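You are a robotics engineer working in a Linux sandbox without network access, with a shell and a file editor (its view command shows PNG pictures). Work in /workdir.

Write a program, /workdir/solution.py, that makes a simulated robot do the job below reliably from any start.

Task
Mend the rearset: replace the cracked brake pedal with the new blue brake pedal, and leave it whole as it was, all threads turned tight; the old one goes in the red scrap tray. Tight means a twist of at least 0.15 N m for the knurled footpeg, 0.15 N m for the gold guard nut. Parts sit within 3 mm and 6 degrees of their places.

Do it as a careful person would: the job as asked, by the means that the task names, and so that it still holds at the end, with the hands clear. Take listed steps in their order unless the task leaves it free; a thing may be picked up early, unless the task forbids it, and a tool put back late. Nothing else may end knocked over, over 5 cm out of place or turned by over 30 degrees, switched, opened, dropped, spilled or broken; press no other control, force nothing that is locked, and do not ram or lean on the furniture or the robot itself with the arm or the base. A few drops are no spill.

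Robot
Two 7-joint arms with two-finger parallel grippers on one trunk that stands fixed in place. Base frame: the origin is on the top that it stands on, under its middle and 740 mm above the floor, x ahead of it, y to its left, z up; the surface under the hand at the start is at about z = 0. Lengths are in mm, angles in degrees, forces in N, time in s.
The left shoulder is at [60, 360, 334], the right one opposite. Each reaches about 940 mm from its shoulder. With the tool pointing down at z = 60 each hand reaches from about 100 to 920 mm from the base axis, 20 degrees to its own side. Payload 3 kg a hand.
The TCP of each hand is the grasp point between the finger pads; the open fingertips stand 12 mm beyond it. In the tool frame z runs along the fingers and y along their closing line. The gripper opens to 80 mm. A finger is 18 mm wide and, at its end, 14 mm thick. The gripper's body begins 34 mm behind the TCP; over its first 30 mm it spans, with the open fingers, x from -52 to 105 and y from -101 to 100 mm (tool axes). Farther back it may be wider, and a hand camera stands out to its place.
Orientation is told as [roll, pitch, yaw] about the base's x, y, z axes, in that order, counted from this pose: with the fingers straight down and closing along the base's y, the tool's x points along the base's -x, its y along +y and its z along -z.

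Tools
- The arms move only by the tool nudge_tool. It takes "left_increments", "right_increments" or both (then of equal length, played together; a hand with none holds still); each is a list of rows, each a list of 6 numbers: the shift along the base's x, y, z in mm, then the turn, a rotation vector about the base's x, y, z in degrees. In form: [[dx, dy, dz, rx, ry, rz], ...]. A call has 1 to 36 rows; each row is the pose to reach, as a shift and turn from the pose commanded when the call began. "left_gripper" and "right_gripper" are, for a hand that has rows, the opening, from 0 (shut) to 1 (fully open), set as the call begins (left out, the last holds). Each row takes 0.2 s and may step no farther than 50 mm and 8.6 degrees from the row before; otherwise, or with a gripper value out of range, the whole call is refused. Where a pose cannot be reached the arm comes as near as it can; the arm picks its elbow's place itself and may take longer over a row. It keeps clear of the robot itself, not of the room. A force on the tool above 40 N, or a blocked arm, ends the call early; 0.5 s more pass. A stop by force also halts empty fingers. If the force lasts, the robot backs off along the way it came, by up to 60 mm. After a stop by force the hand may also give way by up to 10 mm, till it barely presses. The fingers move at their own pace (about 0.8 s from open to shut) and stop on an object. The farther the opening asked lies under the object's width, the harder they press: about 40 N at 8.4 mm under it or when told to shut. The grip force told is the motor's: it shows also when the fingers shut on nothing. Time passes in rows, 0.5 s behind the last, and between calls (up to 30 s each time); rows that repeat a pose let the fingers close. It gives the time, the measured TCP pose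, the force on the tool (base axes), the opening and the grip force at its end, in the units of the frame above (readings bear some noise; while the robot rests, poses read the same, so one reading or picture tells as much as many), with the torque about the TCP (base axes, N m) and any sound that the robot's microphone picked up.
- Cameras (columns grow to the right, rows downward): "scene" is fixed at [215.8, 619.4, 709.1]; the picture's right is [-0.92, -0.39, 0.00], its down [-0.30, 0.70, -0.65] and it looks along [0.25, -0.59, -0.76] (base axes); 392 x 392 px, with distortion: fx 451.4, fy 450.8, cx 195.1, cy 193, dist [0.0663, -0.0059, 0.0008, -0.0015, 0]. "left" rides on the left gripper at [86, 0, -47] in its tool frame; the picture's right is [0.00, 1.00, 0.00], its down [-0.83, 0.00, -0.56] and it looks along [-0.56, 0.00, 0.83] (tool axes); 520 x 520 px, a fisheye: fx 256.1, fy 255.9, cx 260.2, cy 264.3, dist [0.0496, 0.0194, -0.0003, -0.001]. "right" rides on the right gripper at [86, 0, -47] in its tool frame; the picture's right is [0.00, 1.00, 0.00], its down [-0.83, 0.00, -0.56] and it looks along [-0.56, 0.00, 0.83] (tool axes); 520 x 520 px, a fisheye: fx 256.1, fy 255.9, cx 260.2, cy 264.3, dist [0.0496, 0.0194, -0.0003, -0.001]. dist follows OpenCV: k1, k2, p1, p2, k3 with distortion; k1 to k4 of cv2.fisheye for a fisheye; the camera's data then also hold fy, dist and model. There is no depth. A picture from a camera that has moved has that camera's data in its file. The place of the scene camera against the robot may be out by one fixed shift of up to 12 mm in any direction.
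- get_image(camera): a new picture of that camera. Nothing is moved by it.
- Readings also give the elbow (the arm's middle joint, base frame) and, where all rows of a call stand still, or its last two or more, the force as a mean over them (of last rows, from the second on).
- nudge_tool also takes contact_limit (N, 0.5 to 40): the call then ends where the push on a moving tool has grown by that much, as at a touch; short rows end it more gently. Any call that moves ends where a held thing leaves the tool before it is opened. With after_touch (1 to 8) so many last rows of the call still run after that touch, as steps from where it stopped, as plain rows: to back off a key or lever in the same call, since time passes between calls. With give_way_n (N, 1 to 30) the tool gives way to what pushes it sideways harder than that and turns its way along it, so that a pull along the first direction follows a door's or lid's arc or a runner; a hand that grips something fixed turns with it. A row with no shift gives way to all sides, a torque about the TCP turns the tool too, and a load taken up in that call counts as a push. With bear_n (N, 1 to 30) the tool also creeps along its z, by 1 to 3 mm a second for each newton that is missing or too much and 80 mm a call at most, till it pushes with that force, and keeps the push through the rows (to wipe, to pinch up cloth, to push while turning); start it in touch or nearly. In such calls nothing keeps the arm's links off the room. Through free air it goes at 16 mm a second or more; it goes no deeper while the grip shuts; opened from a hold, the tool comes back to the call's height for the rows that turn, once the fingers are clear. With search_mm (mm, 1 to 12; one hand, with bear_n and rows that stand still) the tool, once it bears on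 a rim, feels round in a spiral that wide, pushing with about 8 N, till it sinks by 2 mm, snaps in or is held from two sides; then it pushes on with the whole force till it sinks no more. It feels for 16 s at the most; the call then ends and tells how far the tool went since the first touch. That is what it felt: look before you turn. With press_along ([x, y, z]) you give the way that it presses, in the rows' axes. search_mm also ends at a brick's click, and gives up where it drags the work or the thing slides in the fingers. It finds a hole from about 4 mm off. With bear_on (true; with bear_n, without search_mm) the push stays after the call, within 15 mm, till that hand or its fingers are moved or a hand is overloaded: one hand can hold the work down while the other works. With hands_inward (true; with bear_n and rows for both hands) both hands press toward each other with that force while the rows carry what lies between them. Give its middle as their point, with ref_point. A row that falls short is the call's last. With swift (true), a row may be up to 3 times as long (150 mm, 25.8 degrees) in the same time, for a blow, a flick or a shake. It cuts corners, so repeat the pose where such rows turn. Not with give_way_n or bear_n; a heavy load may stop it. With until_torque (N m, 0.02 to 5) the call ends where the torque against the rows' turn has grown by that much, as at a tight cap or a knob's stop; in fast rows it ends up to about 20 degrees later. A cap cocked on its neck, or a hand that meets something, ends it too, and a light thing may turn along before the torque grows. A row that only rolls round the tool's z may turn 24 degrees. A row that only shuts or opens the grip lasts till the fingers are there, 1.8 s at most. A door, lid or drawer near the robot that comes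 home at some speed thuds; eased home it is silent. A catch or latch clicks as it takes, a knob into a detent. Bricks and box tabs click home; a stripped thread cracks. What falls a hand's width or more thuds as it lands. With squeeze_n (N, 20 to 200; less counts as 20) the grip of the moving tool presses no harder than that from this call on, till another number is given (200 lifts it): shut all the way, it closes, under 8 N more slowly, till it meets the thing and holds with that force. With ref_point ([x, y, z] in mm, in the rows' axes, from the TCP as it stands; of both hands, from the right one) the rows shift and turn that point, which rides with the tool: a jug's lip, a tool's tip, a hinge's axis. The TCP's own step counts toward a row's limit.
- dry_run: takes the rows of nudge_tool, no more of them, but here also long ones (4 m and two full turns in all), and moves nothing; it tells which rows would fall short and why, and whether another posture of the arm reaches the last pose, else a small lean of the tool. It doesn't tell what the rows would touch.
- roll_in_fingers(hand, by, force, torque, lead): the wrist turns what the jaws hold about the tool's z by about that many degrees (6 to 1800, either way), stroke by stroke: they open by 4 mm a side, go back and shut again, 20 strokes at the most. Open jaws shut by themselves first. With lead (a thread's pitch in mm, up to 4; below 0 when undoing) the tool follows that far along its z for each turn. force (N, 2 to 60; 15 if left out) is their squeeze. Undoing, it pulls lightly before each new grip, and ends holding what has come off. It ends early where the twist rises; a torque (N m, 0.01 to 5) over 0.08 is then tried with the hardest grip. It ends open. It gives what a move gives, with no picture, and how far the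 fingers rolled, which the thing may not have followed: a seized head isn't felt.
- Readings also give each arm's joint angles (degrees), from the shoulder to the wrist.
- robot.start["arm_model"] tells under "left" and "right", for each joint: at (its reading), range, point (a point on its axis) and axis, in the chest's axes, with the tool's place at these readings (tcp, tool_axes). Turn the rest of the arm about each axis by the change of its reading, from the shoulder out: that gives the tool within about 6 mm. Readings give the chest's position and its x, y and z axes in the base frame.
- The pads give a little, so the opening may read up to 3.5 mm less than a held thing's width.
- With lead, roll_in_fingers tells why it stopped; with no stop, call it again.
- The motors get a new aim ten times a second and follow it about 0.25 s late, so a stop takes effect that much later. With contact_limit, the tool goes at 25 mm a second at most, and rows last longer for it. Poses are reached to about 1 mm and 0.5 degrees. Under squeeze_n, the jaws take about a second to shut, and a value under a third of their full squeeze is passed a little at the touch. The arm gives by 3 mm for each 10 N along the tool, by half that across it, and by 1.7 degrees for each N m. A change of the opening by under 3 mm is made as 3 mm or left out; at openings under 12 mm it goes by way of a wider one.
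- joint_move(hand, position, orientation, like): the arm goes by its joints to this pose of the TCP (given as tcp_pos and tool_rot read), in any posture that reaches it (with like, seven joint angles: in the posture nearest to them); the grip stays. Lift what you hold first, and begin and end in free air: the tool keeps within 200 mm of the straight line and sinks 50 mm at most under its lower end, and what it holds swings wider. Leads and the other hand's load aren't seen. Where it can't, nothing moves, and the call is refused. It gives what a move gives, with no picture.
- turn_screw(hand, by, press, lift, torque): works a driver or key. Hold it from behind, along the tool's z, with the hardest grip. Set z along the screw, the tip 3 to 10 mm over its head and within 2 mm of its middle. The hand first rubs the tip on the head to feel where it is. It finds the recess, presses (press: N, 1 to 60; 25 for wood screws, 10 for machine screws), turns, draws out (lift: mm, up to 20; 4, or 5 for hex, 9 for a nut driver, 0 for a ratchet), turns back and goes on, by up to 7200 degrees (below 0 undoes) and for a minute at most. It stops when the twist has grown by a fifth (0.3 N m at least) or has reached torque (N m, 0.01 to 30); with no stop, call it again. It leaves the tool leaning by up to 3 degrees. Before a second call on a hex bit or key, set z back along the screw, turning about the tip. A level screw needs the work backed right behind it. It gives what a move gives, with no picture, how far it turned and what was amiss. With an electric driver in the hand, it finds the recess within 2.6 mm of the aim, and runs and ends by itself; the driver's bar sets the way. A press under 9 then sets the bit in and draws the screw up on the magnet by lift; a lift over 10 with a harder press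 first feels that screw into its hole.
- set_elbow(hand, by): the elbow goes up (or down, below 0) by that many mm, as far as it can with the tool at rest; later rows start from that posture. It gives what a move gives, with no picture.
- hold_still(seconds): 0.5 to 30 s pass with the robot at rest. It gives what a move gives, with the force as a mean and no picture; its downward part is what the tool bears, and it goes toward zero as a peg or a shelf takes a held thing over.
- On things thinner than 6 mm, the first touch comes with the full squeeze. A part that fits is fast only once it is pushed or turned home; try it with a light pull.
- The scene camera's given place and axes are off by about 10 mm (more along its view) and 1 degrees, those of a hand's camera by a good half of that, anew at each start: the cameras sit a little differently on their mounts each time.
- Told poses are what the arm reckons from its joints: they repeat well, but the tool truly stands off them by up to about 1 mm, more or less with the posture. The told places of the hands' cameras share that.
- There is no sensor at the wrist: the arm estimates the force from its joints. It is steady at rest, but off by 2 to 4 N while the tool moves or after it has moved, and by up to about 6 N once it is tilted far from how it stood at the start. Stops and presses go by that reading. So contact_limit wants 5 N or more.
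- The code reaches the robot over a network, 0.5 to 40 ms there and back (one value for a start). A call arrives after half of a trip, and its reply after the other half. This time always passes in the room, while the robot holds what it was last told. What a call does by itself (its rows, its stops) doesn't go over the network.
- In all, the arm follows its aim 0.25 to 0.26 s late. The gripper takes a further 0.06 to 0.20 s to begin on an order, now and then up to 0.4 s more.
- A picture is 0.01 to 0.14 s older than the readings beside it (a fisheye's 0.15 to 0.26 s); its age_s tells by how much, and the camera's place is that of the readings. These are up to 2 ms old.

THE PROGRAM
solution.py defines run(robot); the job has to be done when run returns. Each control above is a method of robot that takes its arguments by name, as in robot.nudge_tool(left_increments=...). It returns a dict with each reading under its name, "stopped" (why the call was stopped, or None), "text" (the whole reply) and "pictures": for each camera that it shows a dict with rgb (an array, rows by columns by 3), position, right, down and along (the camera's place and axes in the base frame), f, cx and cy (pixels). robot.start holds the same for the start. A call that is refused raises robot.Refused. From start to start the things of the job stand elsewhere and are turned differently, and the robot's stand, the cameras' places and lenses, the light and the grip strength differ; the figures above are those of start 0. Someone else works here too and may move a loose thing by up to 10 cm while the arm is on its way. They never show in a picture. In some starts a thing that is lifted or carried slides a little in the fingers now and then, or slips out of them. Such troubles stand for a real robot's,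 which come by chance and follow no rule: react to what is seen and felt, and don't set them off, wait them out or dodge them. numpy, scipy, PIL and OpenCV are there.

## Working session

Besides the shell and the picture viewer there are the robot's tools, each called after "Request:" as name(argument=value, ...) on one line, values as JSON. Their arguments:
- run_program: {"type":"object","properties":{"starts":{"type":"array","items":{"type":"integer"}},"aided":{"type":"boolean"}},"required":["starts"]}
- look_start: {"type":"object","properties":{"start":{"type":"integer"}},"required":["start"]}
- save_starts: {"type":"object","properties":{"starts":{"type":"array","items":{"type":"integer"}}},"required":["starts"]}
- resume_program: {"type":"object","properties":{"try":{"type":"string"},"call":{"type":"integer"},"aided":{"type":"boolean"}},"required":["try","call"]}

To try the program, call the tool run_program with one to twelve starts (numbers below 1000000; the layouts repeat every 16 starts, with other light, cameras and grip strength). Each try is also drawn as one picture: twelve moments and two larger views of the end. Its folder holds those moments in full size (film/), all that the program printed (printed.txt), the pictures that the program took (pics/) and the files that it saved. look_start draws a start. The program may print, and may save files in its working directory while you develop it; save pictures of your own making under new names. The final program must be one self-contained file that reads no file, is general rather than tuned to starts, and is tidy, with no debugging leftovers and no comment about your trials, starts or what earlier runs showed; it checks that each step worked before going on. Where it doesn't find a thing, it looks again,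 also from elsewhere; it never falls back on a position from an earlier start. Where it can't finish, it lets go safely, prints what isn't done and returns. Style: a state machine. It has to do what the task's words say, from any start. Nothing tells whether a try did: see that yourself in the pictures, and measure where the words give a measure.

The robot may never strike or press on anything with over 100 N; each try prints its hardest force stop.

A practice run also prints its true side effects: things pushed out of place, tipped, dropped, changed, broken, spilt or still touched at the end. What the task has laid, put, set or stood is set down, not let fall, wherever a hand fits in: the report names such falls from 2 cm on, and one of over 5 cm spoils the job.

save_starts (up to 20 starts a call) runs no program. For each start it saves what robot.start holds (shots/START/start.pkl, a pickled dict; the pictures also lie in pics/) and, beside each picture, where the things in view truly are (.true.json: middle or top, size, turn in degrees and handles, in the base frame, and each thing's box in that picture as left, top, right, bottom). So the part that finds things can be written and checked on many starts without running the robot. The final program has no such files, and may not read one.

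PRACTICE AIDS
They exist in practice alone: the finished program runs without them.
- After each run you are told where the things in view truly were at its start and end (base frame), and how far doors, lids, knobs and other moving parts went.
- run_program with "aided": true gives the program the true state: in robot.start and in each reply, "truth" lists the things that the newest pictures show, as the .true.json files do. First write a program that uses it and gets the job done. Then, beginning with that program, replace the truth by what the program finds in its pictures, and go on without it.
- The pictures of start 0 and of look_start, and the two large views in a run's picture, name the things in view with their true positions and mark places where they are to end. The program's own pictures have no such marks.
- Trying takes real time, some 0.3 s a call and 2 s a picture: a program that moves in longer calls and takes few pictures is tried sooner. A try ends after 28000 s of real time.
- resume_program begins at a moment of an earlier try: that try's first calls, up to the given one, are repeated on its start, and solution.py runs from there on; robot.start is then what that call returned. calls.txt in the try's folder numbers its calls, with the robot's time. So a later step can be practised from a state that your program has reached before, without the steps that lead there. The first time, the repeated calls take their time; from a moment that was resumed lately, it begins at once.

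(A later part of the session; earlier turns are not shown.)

```bash
cd /workdir; ls; ls src dev; cat src/a_geometry.py src/b_things.py
```

```text
dev
pics
runs
shots
solution.py
src
start0
dev:
ba.py
base.py
build.sh
drops.py
lg.sh
lib.py
mont.py
motion.py
offline.py
pm.py
see.py
slides.py
spy.py
vis.py

src:
a_geometry.py
b_things.py
c_vision.py
d_arm.py
e_bench.py
f_job.py
"""Mend the rearset: swap the cracked brake pedal for the blue one.

The hand cameras are calibrated on the jig. Footpeg, nuts and heel guard are taken off and
parked on free table, the old pedal is laid in the scrap tray, and all is built up again
round the new pedal. The footpeg comes off first and goes on last, as it stands in the way
of a hand that turns the nuts.

Lengths are in mm, angles in degrees. The "hand frame" has its origin at the TCP and is
parallel to the base frame when the tool's roll, pitch and yaw are zero.
"""
import contextlib
import enum
import functools
import itertools
import math

import cv2
import numpy as np
from scipy.optimize import least_squares
from scipy.spatial.transform import Rotation


class Trouble(Exception):
    """A step did not go as it should."""


# ---------------------------------------------------------------------------- geometry

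def wrap(angle):
    return (angle + 180.0) % 360.0 - 180.0


def ramp(value, zero, one):
    return np.clip((value - zero) / (one - zero), 0, 1)


class Pose:
    """A rigid transform."""

    def __init__(self, p, R):
        self.p, self.R = np.array(p, float), R

    @staticmethod
    def at(x=0.0, y=0.0, z=0.0, roll=0.0, pitch=0.0, yaw=0.0):
        return Pose([x, y, z], Rotation.from_euler("xyz", [roll, pitch, yaw], degrees=True).as_matrix())

    def __call__(self, points):
        return np.asarray(points, float) @ self.R.T + self.p

    def __mul__(self, other):
        return Pose(self(other.p), self.R @ other.R)

    def inverse(self):
        return Pose(-self.p @ self.R, self.R.T)

    def moved(self, step):
        """Shifted by step[:3] and turned about its own origin by the rotation vector step[3:]."""
        return Pose(self.p + step[:3], Rotation.from_rotvec(step[3:], degrees=True).as_matrix() @ self.R)

    def shifted(self, x=0.0, y=0.0, z=0.0):
        return Pose(self.p + [x, y, z], self.R)

    @property
    def angles(self):
        return Rotation.from_matrix(self.R).as_euler("xyz", degrees=True)

    @property
    def yaw(self):
        return math.degrees(math.atan2(self.R[1, 0], self.R[0, 0]))

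    @property
    def tilt(self):
        return math.degrees(math.acos(np.clip(self.R[2, 2], -1, 1)))


def headings(stance=Pose.at(), step=6):
    """The stance turned about the upright, all the way round."""
    return [Pose.at(yaw=yaw) * stance for yaw in range(0, 360, step)]


class Prism:
    """An upright prism; its outline runs anticlockwise round the circles (x, y, radius).

    colour names the class of pixels that it shows as (None: any edge will do). Shiny sides
    mirror what is round them, so only the rim of the face in view is trusted for fine work.
    """

    def __init__(self, circles, z0, z1, colour=None, shiny=False, step=1.5):
        self.z0, self.z1, self.colour, self.shiny, self.step = z0, z1, colour, shiny, step
        circles = np.array(circles, float)
        if len(circles) == 1:
            starts, ends = [0.0], [2 * math.pi]
        else:
            dx, dy, dr = (np.roll(circles, -1, 0) - circles).T
            ends = np.arctan2(dy, dx) - np.arccos(-dr / np.hypot(dx, dy))
            starts = np.roll(ends, 1)
            ends = starts + (ends - starts) % (2 * math.pi)
        arcs = []
        for (x, y, radius), start, end in zip(circles, starts, ends):
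            t = np.linspace(start, end, 64)
            arcs.append(np.c_[x + radius * np.cos(t), y + radius * np.sin(t)])
        line = np.vstack(arcs + [arcs[0][:1]])
        run = np.r_[0, np.cumsum(np.linalg.norm(np.diff(line, axis=0), axis=1))]
        t = np.linspace(0, run[-1], max(24, int(run[-1] / step)), endpoint=False)
        self.ring = np.c_[np.interp(t, run, line[:, 0]), np.interp(t, run, line[:, 1])]
        along = np.roll(self.ring, -1, 0) - np.roll(self.ring, 1, 0)
        self.along = np.c_[along / np.linalg.norm(along, axis=1)[:, None], np.zeros(len(t))]
        self.outward = np.cross(self.along, [0, 0, 1.0])

    def level(self, z):
        return np.c_[self.ring, np.full(len(self.ring), z)]

    def corners(self):
        return np.vstack([self.level(self.z0), self.level(self.z1)])

    def silhouette(self, eye, fine=False):
        """Points of the outline as seen from eye, with their tangents and outward normals."""
        up = np.array([0, 0, 1.0])
        facing = ((eye - self.level(0)) * self.outward).sum(1) > 0
        top, bottom = facing != (eye[2] > self.z1), facing != (eye[2] < self.z0)
        if fine and self.shiny and not self.z0 < eye[2] < self.z1:
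            sight = self.level(self.z1) - eye
            narrow = np.abs((sight * self.outward).sum(1) / sight[:, 2]) * (self.z1 - self.z0) < 0.4
            rim, none = ~facing | narrow, np.zeros_like(facing)
            top, bottom = (rim, none) if eye[2] > self.z1 else (none, rim)
            facing = none
        points = [self.level(self.z1)[top], self.level(self.z0)[bottom]]
        tangents = [self.along[top], self.along[bottom]]
        outward = [self.outward[top] + up, self.outward[bottom] - up]
        heights = np.arange(self.z0 + self.step, self.z1 - self.step / 2, self.step)
        for i in np.flatnonzero(facing != np.roll(facing, 1)):
            points.append(np.r_[self.ring[i], 0] + heights[:, None] * up)
            tangents.append(np.tile(up, (len(heights), 1)))
            outward.append(np.tile(self.outward[i], (len(heights), 1)))
        points, tangents, outward = np.vstack(points), np.vstack(tangents), np.vstack(outward)
        normals = np.cross(tangents, points - eye)
        normals *= (np.sign((normals * outward).sum(1)) / np.linalg.norm(normals, axis=1))[:, None]
        return points, tangents, normals


def disc(x, y, radius, z0, z1, colour=None, **kind):
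    return Prism([(x, y, radius)], z0, z1, colour, **kind)


def slab(x0, x1, y0, y1, z0, z1, colour=None, radius=2.0, **kind):
    corners = [(x1 - radius, y0 + radius), (x1 - radius, y1 - radius),
               (x0 + radius, y1 - radius), (x0 + radius, y0 + radius)]
    return Prism([(x, y, radius) for x, y in corners], z0, z1, colour, **kind)


def block_points(x0, x1, y0, y1, z, step=9.0):
    """A grid of points over a level rectangle."""
    xs = np.linspace(x0, x1, math.ceil(abs(x1 - x0) / step) + 1)
    ys = np.linspace(y0, y1, math.ceil(abs(y1 - y0) / step) + 1)
    return np.array([(x, y, z) for x in xs for y in ys])


def corners_of(prisms):
    return np.vstack([prism.corners()[::3] for prism in prisms])


# ---------------------------------------------------------------------------- the things
# The jig's frame: origin on the table under the pedal's pivot, x along the fitted pedal.

STUDS = ((-74.0, 46.0), (-24.0, 52.0))
PLATE = slab(-110.2, 110.2, -58.1, 102.1, 2.1, 5.9, "navy", step=4)
PLATE_BOLTS = [disc(x, y, 4.4, 10.9, 11.1, "steel") for x in (-99.3, 99.3) for y in (-47.15, 91.15)]
BRACKET_BOLTS = [disc(6.1, 66.1, 5.6, 34.4, 34.6, "steel"), disc(50.25, 75.1, 5.6, 34.4, 34.6, "steel")]
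FITTED_NUTS = [disc(x, y, 11, 63.5, 72.9, "gold", step=2) for x, y in STUDS]
JIG_BODY = [PLATE, *PLATE_BOLTS, slab(-92, 66, -20, 90, 0, 36), slab(-82, -16, -8, 100, 0, 55),
            disc(0, 0, 8, 0, 61), *(disc(x, y, 4, 0, 70) for x, y in STUDS)]
TRAY = [slab(-75, 75, -115, 115, 7, 30, "red", radius=14, step=4)]
TRAY_FLOOR = 4.0
TRAY_BODY = [slab(-75, 75, -115, 115, 0, TRAY_FLOOR), slab(-75, -65, -115, 115, 0, 30), slab(65, 75, -115, 115, 0, 30),
             slab(-75, 75, -115, -105, 0, 30), slab(-75, 75, 105, 115, 0, 30)]
ROBOT_BODY = [disc(0, 0, 62, 0, 900, step=8)] + [
    prism for y in (-360, 360) for prism in (disc(60, y, 78, 0, 420, step=8), slab(-100, 60, y - 100, y + 100, 0, 100))]

PALM = np.vstack([block_points(-32, 32, -104, 104, 34), block_points(-105, 0, -28, 28, 32),
                  block_points(0, 52, -50, 50, 50)])
WRIST = disc(0, 0, 140, 0, 175, step=20).level(175)
JAW_ROOM = 18.0


def finger_points(opening):
    """Points under the fingers, in the hand frame."""
    return np.vstack([block_points(-9, 9, side * opening / 2, side * (opening / 2 + out), z, step=4)
                      for side in (1, -1) for out, z in ((14, -12), (45, 10))])


def palm_points(hand):
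    """Points under the rest of the hand; where it leans, the wrist may come low as well."""
    return np.vstack([PALM, WRIST]) if hand.tilt > 25 else PALM


class Grip:
    """The hand's pose in a part's frame, what the shut jaws read, and the stance that the part is set down in."""

    def __init__(self, hand, width, stance=Pose.at()):
        self.hand, self.width, self.stance = hand, width, stance
        self.fingers = finger_points(width + JAW_ROOM)


def all_round(x, y, z, width):
    return [Grip(Pose.at(x, y, z, yaw=yaw), width) for yaw in range(0, 360, 15)]


class Part:
    """A loose part. Its frame has the origin on its underside, below the place to grip.

    shape: what the cameras look for; rests: shape and stances for each way that it can lie, upright first.
    body: what the hand keeps clear of; gap: the room that it wants round it on the table.
    grips: those that serve on the jig; spare_grips: those that only serve to shift it on the table.
    stem: the middle and width of a round stretch by which it is raised when it has fallen over.
    tipping: the tilt from which it falls back on its foot.
    seat: its place in the jig's frame; entry: the height of its underside where it meets its stud.
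    probes: the offsets (x, y, yaw) at which it is offered to its studs.
    place: "jig", "table", "tray", "hand", "lost", or "astray" where it is found but has to be put straight.
    """
    pitch, thread = 0.0, 0.0
    gap, stem, spare_grips = 60.0, None, ()
    probes = [(0, 0, 0), (0, 0, 0)]

    def __init__(self, name, seat):
        self.name, self.seat = name, seat
        self.pose, self.place = None, "jig"
        self.corners = corners_of(self.body)
        self.height = self.corners[:, 2].max()

    def lowest(self, pose):
        return pose(self.corners)[:, 2].min()

    def resting(self, pose):
        """The stance that has the attitude of pose."""
        return Pose([0, 0, pose.p[2] - self.lowest(pose)], pose.R)

    def settled(self, planned, met):
        """The hand's pose once the jaws have shut; their grooves centre what is round."""
        return Pose([*planned.p[:2], met.p[2]], met.R)

    def grips_at(self, pose):
        """The grips that get the part on from pose, and those that only shift it."""
        if pose.tilt < 30:
            return self.grips, self.spare_grips
        if not self.stem:
            return [], []
        middle, width = self.stem
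        fingers, raising, shifting = finger_points(width), [], []
        along = math.degrees(math.atan2(pose.R[1, 2], pose.R[0, 2]))
        for yaw, lean in itertools.product(range(0, 360, 180 if pose.tilt < 150 else 30), (0, -15, 30, 45, 50)):
            hand = Pose.at(*pose(middle), pitch=lean, yaw=along + yaw)
            hand = pose.inverse() * hand.shifted(z=max(0, self.lowest(pose) + 1.5 - hand(fingers)[:, 2].min()))
            stance = self.best_stance(hand, fingers)
            if stance.tilt < (self.tipping if pose.tilt < 150 else 112):
                raising.append(Grip(hand, width, stance))
            if lean == 0:
                shifting.append(Grip(hand, width, self.resting(pose)))
        return raising, shifting

    def best_stance(self, held, fingers):
        """The most upright stance in which a leaning hand, at held in the part's frame, can set the part down."""
        stances = []
        for lean in range(-50, 76, 2):
            hand = Pose.at(pitch=lean)
            pose = hand * held.inverse()
            floor = min(self.lowest(pose), hand(fingers)[:, 2].min())
            if hand(palm_points(hand))[:, 2].min() > floor + 6:
                stances.append(Pose([0, 0, pose.p[2] - floor], pose.R))
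        return min(stances, key=lambda stance: stance.tilt)


class Footpeg(Part):
    shape = [disc(0, 0, 12.5, 72.8, 78.6, "black")]
    rests = [(shape, [Pose.at()]),
             ([disc(0, 0, 12.3, 0, 71.5, "grey", step=2)] + shape, headings(Pose.at(z=12.3, pitch=90)))]
    body, gap = [disc(0, 0, 12.5, 0, 80)], 160.0
    grips, stem, tipping = all_round(0, 0, 56, 23.0), ((0, 0, 62), 23.0), 2.5
    entry, pitch, thread = 61.0, 1.5, 7.0


class Nut(Part):
    shape = [disc(0, 0, 11, 4.5, 13.9, "gold"), disc(0, 0, 8.25, 0.3, 4.5, "gold")]
    rests = [(shape, [Pose.at()]), (shape, headings(Pose.at(z=10.8, pitch=90), 10)), (shape, [Pose.at(z=14, pitch=180)])]
    body = [disc(0, 0, 11, 4.5, 14.5), disc(0, 0, 8.25, 0, 4.5)]
    grips, stem, tipping = all_round(0, 0, 13.5, 20.5), ((0, 0, 9), 20.5), 28.0
    entry, pitch, thread = 70.0, 1.0, 6.2


class Guard(Part):
    outline = [(-11.7, 46.4, 16.8), (-11.9, -1.5, 11.7), (12.2, -3.5, 11.7), (40.8, 51.0, 13.1)]
    shape = [Prism(outline, 0, 4.5, "grey", shiny=True),
             disc(-10, 43, 3.4, 4.4, 4.5, step=0.5), disc(40, 49, 3.4, 4.4, 4.5, step=0.5)]
    rests = [(shape, headings())]
    body = [Prism(outline, 0, 5), slab(-16, 16, -6, 6, 5, 19)]
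    grips = [Grip(Pose.at(z=19, yaw=yaw), 11.3) for yaw in (0, 180)]
    entry, probes = 70.0, [(0, 0, 0), (0.8, 0, 0), (-0.8, 0, 0), (0, 0.8, 0), (0, -0.8, 0)]

    def settled(self, planned, met):
        """The pads square up its flat fin."""
        return Pose([met.p[0], 0, met.p[2]], planned.R @ Pose.at(0, 0, 0, *met.angles[:2]).R)


def pedal_shape(colour):
    knee, toe = (60.3, -15.9, 7.4), (123.0, -7.7, 8.7)
    return [Prism([(-46, 6, 8.9), (0, 0, 13.1)], 0, 12, colour, shiny=True),
            Prism([(0, 0, 15.0), knee], 0, 12, colour, shiny=True),
            Prism([knee, toe], 0, 12, colour, shiny=True),
            disc(0, 0, 14.8, 0, 14.3, colour, shiny=True),
            disc(*toe[:2], 6.8, 12, 45.4, colour, shiny=True),
            disc(-46, 6, 3.4, 11.9, 12, step=0.5)]


class Pedal(Part):
    body, gap = pedal_shape(None)[:5], 100.0
    grips = [Grip(Pose.at(z=14, yaw=yaw), 29.3) for yaw in (-8, 172)]
    spare_grips, stem, tipping = all_round(123.0, -7.7, 36, 14.7), ((123.0, -7.7, 37), 14.7), 12.0
    entry, probes = 48.0, [(0, 0, 0), (0, 0, 1.2), (0, 0, -1.2), (0, 0, 0)]

    def __init__(self, name, colour):
        super().__init__(name, Pose.at(z=31))
        self.shape = pedal_shape(colour)
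        sides = [Pose.at(), Pose.at(roll=90, pitch=-7.9), Pose.at(roll=-90, pitch=6.5)]
        self.rests = [(self.shape, headings(self.resting(side))) for side in sides]
```

```bash
cd /workdir; cat src/c_vision.py
```

```text
# ---------------------------------------------------------------------------- seeing

def camera_pose(picture):
    left, _, right = np.linalg.svd(np.array([picture["right"], picture["down"], picture["along"]], float).T)
    return Pose(picture["position"], left @ right)


class View:
    """A fisheye picture, its colours taken relative to the green of the table."""

    def __init__(self, picture, mount):
        self.told = camera_pose(picture)
        self.camera = self.told * mount
        self.focal = np.array([picture["f"], picture["fy"]])
        self.centre = np.array([picture["cx"], picture["cy"]])
        self.lens = picture["dist"]
        image = cv2.GaussianBlur(np.asarray(picture["rgb"], np.float32), (0, 0), 0.7)
        r, g, b = image.transpose(2, 0, 1)
        green = (2 * g - r - b > 0.22 * g) & (g > 0.98 * np.maximum(r, b)) & (np.minimum(r, b) > 0.6 * g) & (g > 50)
        table = np.median(image[green], 0) if green.sum() > 2000 else [112, 135, 115]
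        self.image = image / np.float32(table)
        r, g, b = self.image.transpose(2, 0, 1)
        light = (r + g + b + 0.05) / 3
        u, v = (r - g) / (3 * light), (b - g) / (3 * light)
        self.classes = {
            "table": ramp(u + v, 0.07, 0.04) * ramp(np.abs(u - v), 0.09, 0.06) * ramp(light, 0.3, 0.4),
            "gold": ramp(v, 0.02, -0.18) * ramp(u, 0.0, 0.06),
            "blue": ramp(v - u, 0.14, 0.42),
            "navy": ramp(v, 0.02, 0.10) * ramp(u, 0.12, 0.07) * ramp(light, 0.95, 0.75),
            "grey": ramp(u + v, 0.02, 0.09) * ramp(np.abs(u - v), 0.12, 0.08) * ramp(light, 0.5, 0.7),
            "red": ramp(u, 0.10, 0.30) * ramp(v, -0.1, -0.05),
            "rust": ramp(u, 0.08, 0.18) * ramp(u, 0.52, 0.38) * ramp(v, -0.1, -0.05),
            "black": ramp(light, 0.75, 0.45) * ramp(np.abs(u - v), 0.2, 0.12),
            "steel": ramp(light, 0.4, 0.9),
        }

    def stretch(self, angle):
        return 1 + sum(k * angle ** (2 * i + 2) for i, k in enumerate(self.lens))

    def project(self, points, camera=None):
        camera = camera or self.camera
        q = (np.asarray(points, float) - camera.p) @ camera.R
        off = np.hypot(q[..., 0], q[..., 1]) + 1e-9
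        angle = np.arctan2(off, q[..., 2])
        return q[..., :2] * (angle * self.stretch(angle) / off)[..., None] * self.focal + self.centre

    def shows(self, pixels, rim=4):
        size = np.array(self.image.shape[1::-1]) - 1
        return (((pixels > rim) & (pixels < size - rim)).all(-1)
                & (np.linalg.norm(pixels - self.centre, axis=-1) < 1.14 * self.focal[0] - rim))

    @staticmethod
    def sample(image, pixels):
        pixels = pixels.astype(np.float32)
        return cv2.remap(image, pixels[..., 0], pixels[..., 1], cv2.INTER_LINEAR)

    def ignore(self, prisms, pose):
        """Wipes a known thing from the class maps."""
        for prism in prisms:
            if prism.colour:
                hull = cv2.convexHull(np.int32(np.rint(self.project(pose(prism.corners())))))
                cv2.fillConvexPoly(self.classes[prism.colour], hull, 0)
                cv2.polylines(self.classes[prism.colour], [hull], True, 0, thickness=9)

    def from_above(self, colour, xs, ys, z):
        """The class map on a level grid: rows along y, columns along x."""
        x, y = np.meshgrid(xs, ys)
        pixels = self.project(np.stack([x, y, np.full(x.shape, z)], -1))
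        return self.sample(self.classes[colour], pixels) * self.shows(pixels)

    def edges(self, prisms, pose, reach, fine):
        """Looks for the outline within reach pixels of where pose puts it.

        Returns the model's points, the normals in the picture, the pixels found, and how many
        points were in view.
        """
        eye = pose.inverse()(self.camera.p)
        hulls = [cv2.convexHull(np.float32(self.project(pose(prism.corners())))) for prism in prisms]
        found, in_view = [(np.zeros((0, 3)), np.zeros((0, 2)), np.zeros((0, 2)))], 0
        for prism in prisms:
            points, tangents, outward = prism.silhouette(eye, fine)
            if not len(points) or not (fine or prism.colour):
                continue
            pixels = self.project(pose(points))
            along = self.project(pose(points + 0.1 * tangents)) - pixels
            normals = np.c_[along[:, 1], -along[:, 0]] / (np.linalg.norm(along, axis=1)[:, None] + 1e-9)
            normals *= np.sign((normals * (self.project(pose(points + 0.1 * outward)) - pixels)).sum(1))[:, None]
            good = self.shows(pixels)
            for other, hull in zip(prisms, hulls):
                if other is not prism and prism.colour and other.colour == prism.colour:
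                    good &= [cv2.pointPolygonTest(hull, pixel, True) < 0.5 for pixel in pixels.tolist()]
            in_view += good.sum()
            if prism.colour:
                offsets = np.arange(-reach - 3, reach + 3.1, 0.5)
                profile = self.sample(self.classes[prism.colour], pixels[:, None] + offsets[:, None] * normals[:, None])
                windows = np.lib.stride_tricks.sliding_window_view(profile, 13, axis=1)
                fall = windows[..., :6].mean(2) - windows[..., 7:].mean(2)
                best = (fall * (1 - 0.15 * np.abs(offsets[6:-6]) / reach)).argmax(1)
                pixels = pixels + offsets[6:-6][best, None] * normals
                good &= fall[np.arange(len(best)), best] > 0.4
            offsets = np.arange(-3, 3.1, 0.5)
            for _ in range(3):
                profile = self.sample(self.image, pixels[:, None] + offsets[:, None] * normals[:, None])
                contrast = profile[:, 1:4].mean(1) - profile[:, -4:-1].mean(1)
                fall = np.einsum("ijk,ik->ij", profile[:, :-1] - profile[:, 1:], contrast)
                weights = np.maximum(fall, 0) ** 2 * np.hanning(14)[1:-1]
                pixels = pixels + (weights @ (offsets[:-1] + 0.25) / (weights.sum(1) + 1e-12))[:, None] * normals
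            good &= self.shows(pixels) & (np.linalg.norm(contrast, axis=1) > 0.15)
            found.append((points[good], normals[good], pixels[good]))
        return (*(np.concatenate(column) for column in zip(*found)), in_view)

    def misfit(self, edges, pose, camera=None):
        points, normals, pixels, _ = edges
        return ((pixels - self.project(pose(points), camera)) * normals).sum(1)


LEVEL = (0, 1, 5)


def fit(views, prisms, pose, free=LEVEL, reaches=(12, 7, 4, 2, 2, 2)):
    """Fits the free ones of x, y, z and the three turns. Returns the pose and the share of outline that agrees."""
    def step(values):
        full = np.zeros(6)
        full[list(free)] = values
        return pose.moved(full)

    def misfits(values):
        trial = step(values)
        return np.concatenate([view.misfit(found, trial) for view, found in zip(views, edges)] + [0.1 * values])

    for reach in reaches:
        edges = [view.edges(prisms, pose, reach, fine=reach <= 2) for view in views]
        result = least_squares(misfits, np.zeros(len(free)), loss="cauchy", f_scale=max(0.4, reach / 5))
        pose = step(result.x)
    agreeing = (np.abs(result.fun[:-len(free)]) < 1.0).sum()
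    return pose, agreeing / max(20, sum(found[3] for found in edges))


def match(views, prisms, stances, centre, radius, cell=2.5, allowed=None):
    """Slides the prisms, in each stance, over the pictures as seen from above. Returns the best pose and its score."""
    groups = {}
    for prism in prisms:
        if prism.colour:
            groups.setdefault(prism.colour, []).append(prism)
    half = int(max(np.linalg.norm(prism.corners(), axis=1).max() for prism in prisms) / cell) + 5
    count = int(radius / cell)
    offsets = np.arange(-count - half, count + half + 1) * cell
    x, y = np.meshgrid(centre[0] + offsets[half:-half], centre[1] + offsets[half:-half])
    barred = np.zeros(x.shape, bool) if allowed is None else ~allowed(np.stack([x, y], -1))

    @functools.cache
    def seen(colour, z):
        return sum(view.from_above(colour, centre[0] + offsets, centre[1] + offsets, z) for view in views) / len(views)

    best_pose, best_score = None, -np.inf
    for stance in stances:
        score = 0
        for colour, group in groups.items():
            inside = np.zeros((2 * half + 1,) * 2, np.uint8)
            for prism in group:
                corners = np.rint(stance(prism.corners())[:, :2] / cell + half).astype(np.int32)
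                cv2.fillConvexPoly(inside, cv2.convexHull(corners), 1)
            around = cv2.dilate(inside, np.ones((7, 7), np.uint8)) - inside
            template = (inside / inside.sum() - around / around.sum()).astype(np.float32)
            top = max(stance(group[0].level(z))[:, 2].mean() for z in (group[0].z0, group[0].z1))
            score = score + cv2.matchTemplate(seen(colour, round(top)), template, cv2.TM_CCORR) / len(groups)
        score[barred] = -1
        i = np.unravel_index(score.argmax(), score.shape)
        if score[i] > best_score:
            best_pose, best_score = stance.shifted(x[i], y[i]), score[i]
    return best_pose, best_score


def calibrate(views, mount, jig):
    """Fits the camera's true place on its hand and the jig's pose to pictures of the whole rearset."""
    def unpack(values):
        return mount * Pose.at(*values[:6]), jig.moved(np.r_[values[6:8], 0, 0, 0, values[8]])

    def misfits(values):
        trial_mount, trial_jig = unpack(values)
        return np.concatenate([view.misfit(found, trial_jig, view.told * trial_mount)
                               for view, found in zip(views, edges)] + [0.1 * values])

    for reach in (25, 16, 10, 6, 3, 2, 2):
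        prisms = [PLATE] + FITTED_NUTS + (PLATE_BOLTS + BRACKET_BOLTS if reach < 8 else [])
        edges = [view.edges(prisms, jig, reach, fine=False) for view in views]
        result = least_squares(misfits, np.zeros(9), loss="cauchy", f_scale=max(0.4, reach / 5))
        mount, jig = unpack(result.x)
        for view in views:
            view.camera = view.told * mount
    return mount, jig, (np.abs(result.fun) < 1.0).sum() / max(1, sum(found[3] for found in edges))
```

```bash
cd /workdir; cat src/d_arm.py src/e_bench.py
```

```text
# ---------------------------------------------------------------------------- moving

class Arm:
    """One arm with its gripper and camera.

    here and all aims are (x, y, z, roll, pitch, yaw), with a yaw that runs on past half a
    turn as the wrist does. Twist is the yaw counted from the middle of the wrist's range.
    """
    NEAR, FAR, KEEP_OFF, HIGH = 328.0, 770.0, 215.0, 430.0
    TWIST, STROKE = 145.0, 220.0

    def __init__(self, robot, name):
        self.robot, self.name, self.side = robot, name, 1 if name == "left" else -1
        self.shoulder, self.other_shoulder = np.array([[60.0, 360.0 * self.side], [60.0, -360.0 * self.side]])
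        self.mount, self.jig, self.resting = Pose.at(), None, False
        self.here = self.opening = self.joints = None
        self.read(robot.start)

    def read(self, reply):
        position, angles = reply[f"{self.name}_tcp_pos"], reply[f"{self.name}_tool_rot"]
        self.joints, self.opening = reply[f"{self.name}_joint angles"], reply[f"{self.name}_opening"]
        rough = self.polar(position)[1] + self.side * self.joints[6]
        self.here = np.r_[position, angles[:2], rough + wrap(angles[2] - rough)]
        return reply

    @property
    def pose(self):
        return Pose.at(*self.here)

    def polar(self, point):
        x, y = point[0] - self.shoulder[0], point[1] - self.shoulder[1]
        return math.hypot(x, y), math.degrees(math.atan2(y, x))

    def mid_yaw(self, point):
        return self.polar(point)[1] - 45 * self.side

    def twist(self, pose):
        return wrap(pose.yaw - self.mid_yaw(pose.p))

    def twisted(self, point, twist):
        """The pose of an upright hand at point."""
        return Pose.at(*point, yaw=self.mid_yaw(point) + twist)

    def aim(self, pose):
        return np.r_[pose.p, pose.angles[:2], self.mid_yaw(pose.p) + self.twist(pose)]

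    def strain(self, pose):
        """How hard pose is to reach: 0 with ease, infinite where it can't be."""
        wrist = pose([0, 0, 200])
        radius, twist = self.polar(wrist)[0], abs(self.twist(pose))
        apart = min(np.linalg.norm(point[:2] - self.other_shoulder) for point in (pose.p, wrist))
        if not self.NEAR <= radius <= self.FAR or twist > self.TWIST or apart < self.KEEP_OFF:
            return math.inf
        pointing_back = max(0, radius - self.polar(pose.p)[0])
        return 4 * max(0, 360 - radius, radius - 720, 250 - apart) + max(0, twist - 100) + pointing_back

    def within_reach(self, pose):
        """The nearest pose that an upright hand can take."""
        place = pose.p[:2]
        for centre, near, far in ((self.other_shoulder, self.KEEP_OFF + 10, 2000), (self.shoulder, self.NEAR + 5, self.FAR)):
            radius = np.linalg.norm(place - centre)
            place = centre + (place - centre) * np.clip(radius, near, far) / radius
        return self.twisted([*place, pose.p[2]], np.clip(self.twist(pose), -self.TWIST, self.TWIST))

    def route(self, start, end, step=40.0, turn=7.5):
        """Aims from start to end, on an arc round the shoulder."""
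        a, b = np.r_[self.polar(start), start[2:]], np.r_[self.polar(end), end[2:]]
        length = math.hypot(b[0] - a[0], math.radians(b[1] - a[1]) * max(a[0], b[0]), b[2] - a[2])
        count = max(1, math.ceil(length / step), math.ceil(np.linalg.norm(b[3:] - a[3:]) / turn))
        aims = np.linspace(a, b, count + 1)[1:]
        bearing = np.radians(aims[:, 1])
        aims[:, :2] = self.shoulder + aims[:, :1] * np.c_[np.cos(bearing), np.sin(bearing)]
        return aims

    def through(self, stations, step, turn=7.5):
        return np.vstack([self.route(a, b, step, turn) for a, b in zip([self.here, *stations], stations)])

    def rows(self, aims):
        """Rows count from the measured pose, so each call also takes out the error left by the last."""
        origin, poses = self.pose, [Pose.at(*aim) for aim in aims]
        return {f"{self.name}_increments": [
            np.r_[pose.p - origin.p, Rotation.from_matrix(pose.R @ origin.R.T).as_rotvec(degrees=True)].tolist()
            for pose in poses]}

    def can_pass(self, stations):
        return "fall short" not in self.robot.dry_run(**self.rows(self.through(stations, 120, 40)[:36]))["text"]

    def play(self, aims, **options):
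        self.resting = False
        return self.read(self.robot.nudge_tool(**self.rows(aims), **options))["stopped"]

    def play_freely(self, aims):
        stop = self.play([*aims, aims[-1]])
        if stop:
            raise Trouble(f"the {self.name} arm was stopped: {stop}")
        if np.linalg.norm(self.here - aims[-1]) > 15:
            raise Trouble(f"the {self.name} arm can't reach its aim")

    def go(self, aim, step=40.0):
        """A move through free air."""
        for _ in range(3):
            aims = self.route(self.here, aim, step)
            for first in range(0, len(aims), 22):
                self.play_freely(aims[first:first + 22])
            if np.linalg.norm(self.here - aim) < 2.5:
                return
        raise Trouble(f"the {self.name} arm falls short of its aim")

    def at_height(self, z):
        return np.r_[self.here[:2], z, self.here[3:]]

    def feel(self, aim, step, limit=6.0):
        """A slow move that ends at a touch. Tells whether there was one."""
        return bool(self.play(self.route(self.here, aim, max(step, abs(aim[2] - self.here[2]) / 33)),
                              contact_limit=limit))

    def feel_for_hole(self):
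        self.play([self.here] * 5, bear_n=8, search_mm=4)

    def jaws(self, opening):
        if abs(opening - self.opening) > 1.5:
            self.play([self.here], squeeze_n=200, **{f"{self.name}_gripper": min(1.0, opening / 80)})

    def stroke_start(self, point, way):
        """Where a stroke begins that does a thread up (way 1) or undoes it (-1)."""
        return self.twisted(point, way * self.STROKE / 2)

    def wind_back(self, point, way):
        aim = self.aim(self.stroke_start(point, way))
        self.play_freely([*self.route(self.here, np.r_[self.here[:5], aim[5]], turn=16), aim])

    def roll(self, way, pitch, **options):
        """Rolls what is between the jaws through one stroke. Returns why it stopped, and the turns made."""
        reply = self.read(self.robot.roll_in_fingers(hand=self.name, by=way * self.STROKE, lead=way * pitch, **options))
        return reply["stopped"] or "", abs(reply.get("fingers rolled", 0)) / 360

    def pause(self, seconds=0.5):
        self.read(self.robot.hold_still(seconds=seconds))

    def look(self):
        self.pause()
        return View(self.robot.get_image(camera=self.name)["pictures"][self.name], self.mount)

    def untangle(self):
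        """Brings the arm back to its usual posture, should the upper arm have rolled over."""
        if abs(self.joints[2]) > 95:
            self.rest()
            bearing = self.polar(self.here)[1]
            like = [-self.side * bearing, -15, 0, 120, 0, 75, self.side * (self.here[5] - bearing)]
            self.read(self.robot.joint_move(hand=self.name, position=self.here[:3].tolist(),
                                            orientation=[0, 0, wrap(self.here[5])], like=like))

    def rest(self):
        """Up, and out to the arm's own side."""
        if not self.resting:
            self.go(np.r_[self.here[:2], max(250, self.here[2]), self.here[3:]])
            self.go(self.aim(self.within_reach(Pose.at(*self.here[:2], self.HIGH, yaw=self.here[5]))))
            self.go(self.aim(Pose.at(430, 620 * self.side, self.HIGH, yaw=35 * self.side)))
            self.resting = True


# ---------------------------------------------------------------------------- planning

class Bench:
    """A map of the heights on the table. Bodies are pairs of prisms and their pose."""
    CELL = 5.0
    XS, YS = np.arange(-100, 900, CELL), np.arange(-850, 850, CELL)
    MARGINS = (5, 15, 25)

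    def __init__(self, views, bodies):
        """What is neither green nor a known body is taken to rise steeply from its near edge."""
        bare = self.paint(bodies, 15) > 0
        for view in views:
            bare |= view.from_above("table", self.XS, self.YS, 0) > 0.6
        unknown = cv2.morphologyEx(np.uint8(~bare), cv2.MORPH_OPEN, np.ones((3, 3), np.uint8))
        inward = cv2.distanceTransform(unknown, cv2.DIST_L2, 5) * self.CELL
        onward = np.zeros(unknown.shape)
        for column in range(unknown.shape[1]):
            onward[:, column] = (onward[:, column - 1] + self.CELL) * unknown[:, column]
        self.clutter = np.minimum(280, 2 * np.where(inward <= 25, inward, np.maximum(inward, onward)))
        self.heights = self.padded = self.room = None

    def cells(self, points):
        index = np.rint((np.asarray(points)[..., :2] - [self.XS[0], self.YS[0]]) / self.CELL).astype(int)
        return np.clip(index[..., 1], 0, len(self.YS) - 1), np.clip(index[..., 0], 0, len(self.XS) - 1)

    def grown(self, heights, margin):
        size = 2 * round(margin / self.CELL) + 1
        return cv2.dilate(heights, cv2.getStructuringElement(cv2.MORPH_ELLIPSE, (size, size)))

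    def paint(self, bodies, margin=0):
        heights = np.zeros((len(self.YS), len(self.XS)))
        solids = [pose(prism.corners()) for prisms, pose in bodies for prism in prisms]
        for corners in sorted(solids, key=lambda solid: solid[:, 2].max()):
            rows, columns = self.cells(corners)
            cv2.fillConvexPoly(heights, cv2.convexHull(np.int32(np.c_[columns, rows])), corners[:, 2].max() + 2)
        return self.grown(heights, margin)

    def set(self, bodies):
        self.heights = np.maximum(self.clutter, self.paint(bodies))
        self.padded = [self.grown(self.heights, margin) for margin in self.MARGINS]
        self.room = cv2.distanceTransform(np.uint8(self.heights == 0), cv2.DIST_L2, 5) * self.CELL

    def rise_needed(self, points, level=0):
        """By how much the points have to go up to be clear of everything."""
        return (self.padded[level][self.cells(points)] - points[:, 2]).max()

    def squeeze(self, points):
        """How tight a place the points are in: 0 with room all round, infinite where they touch."""
        tight = [self.rise_needed(points, level) > 0 for level in range(len(self.MARGINS))]
        return math.inf if tight[0] else 60.0 * sum(tight)
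```

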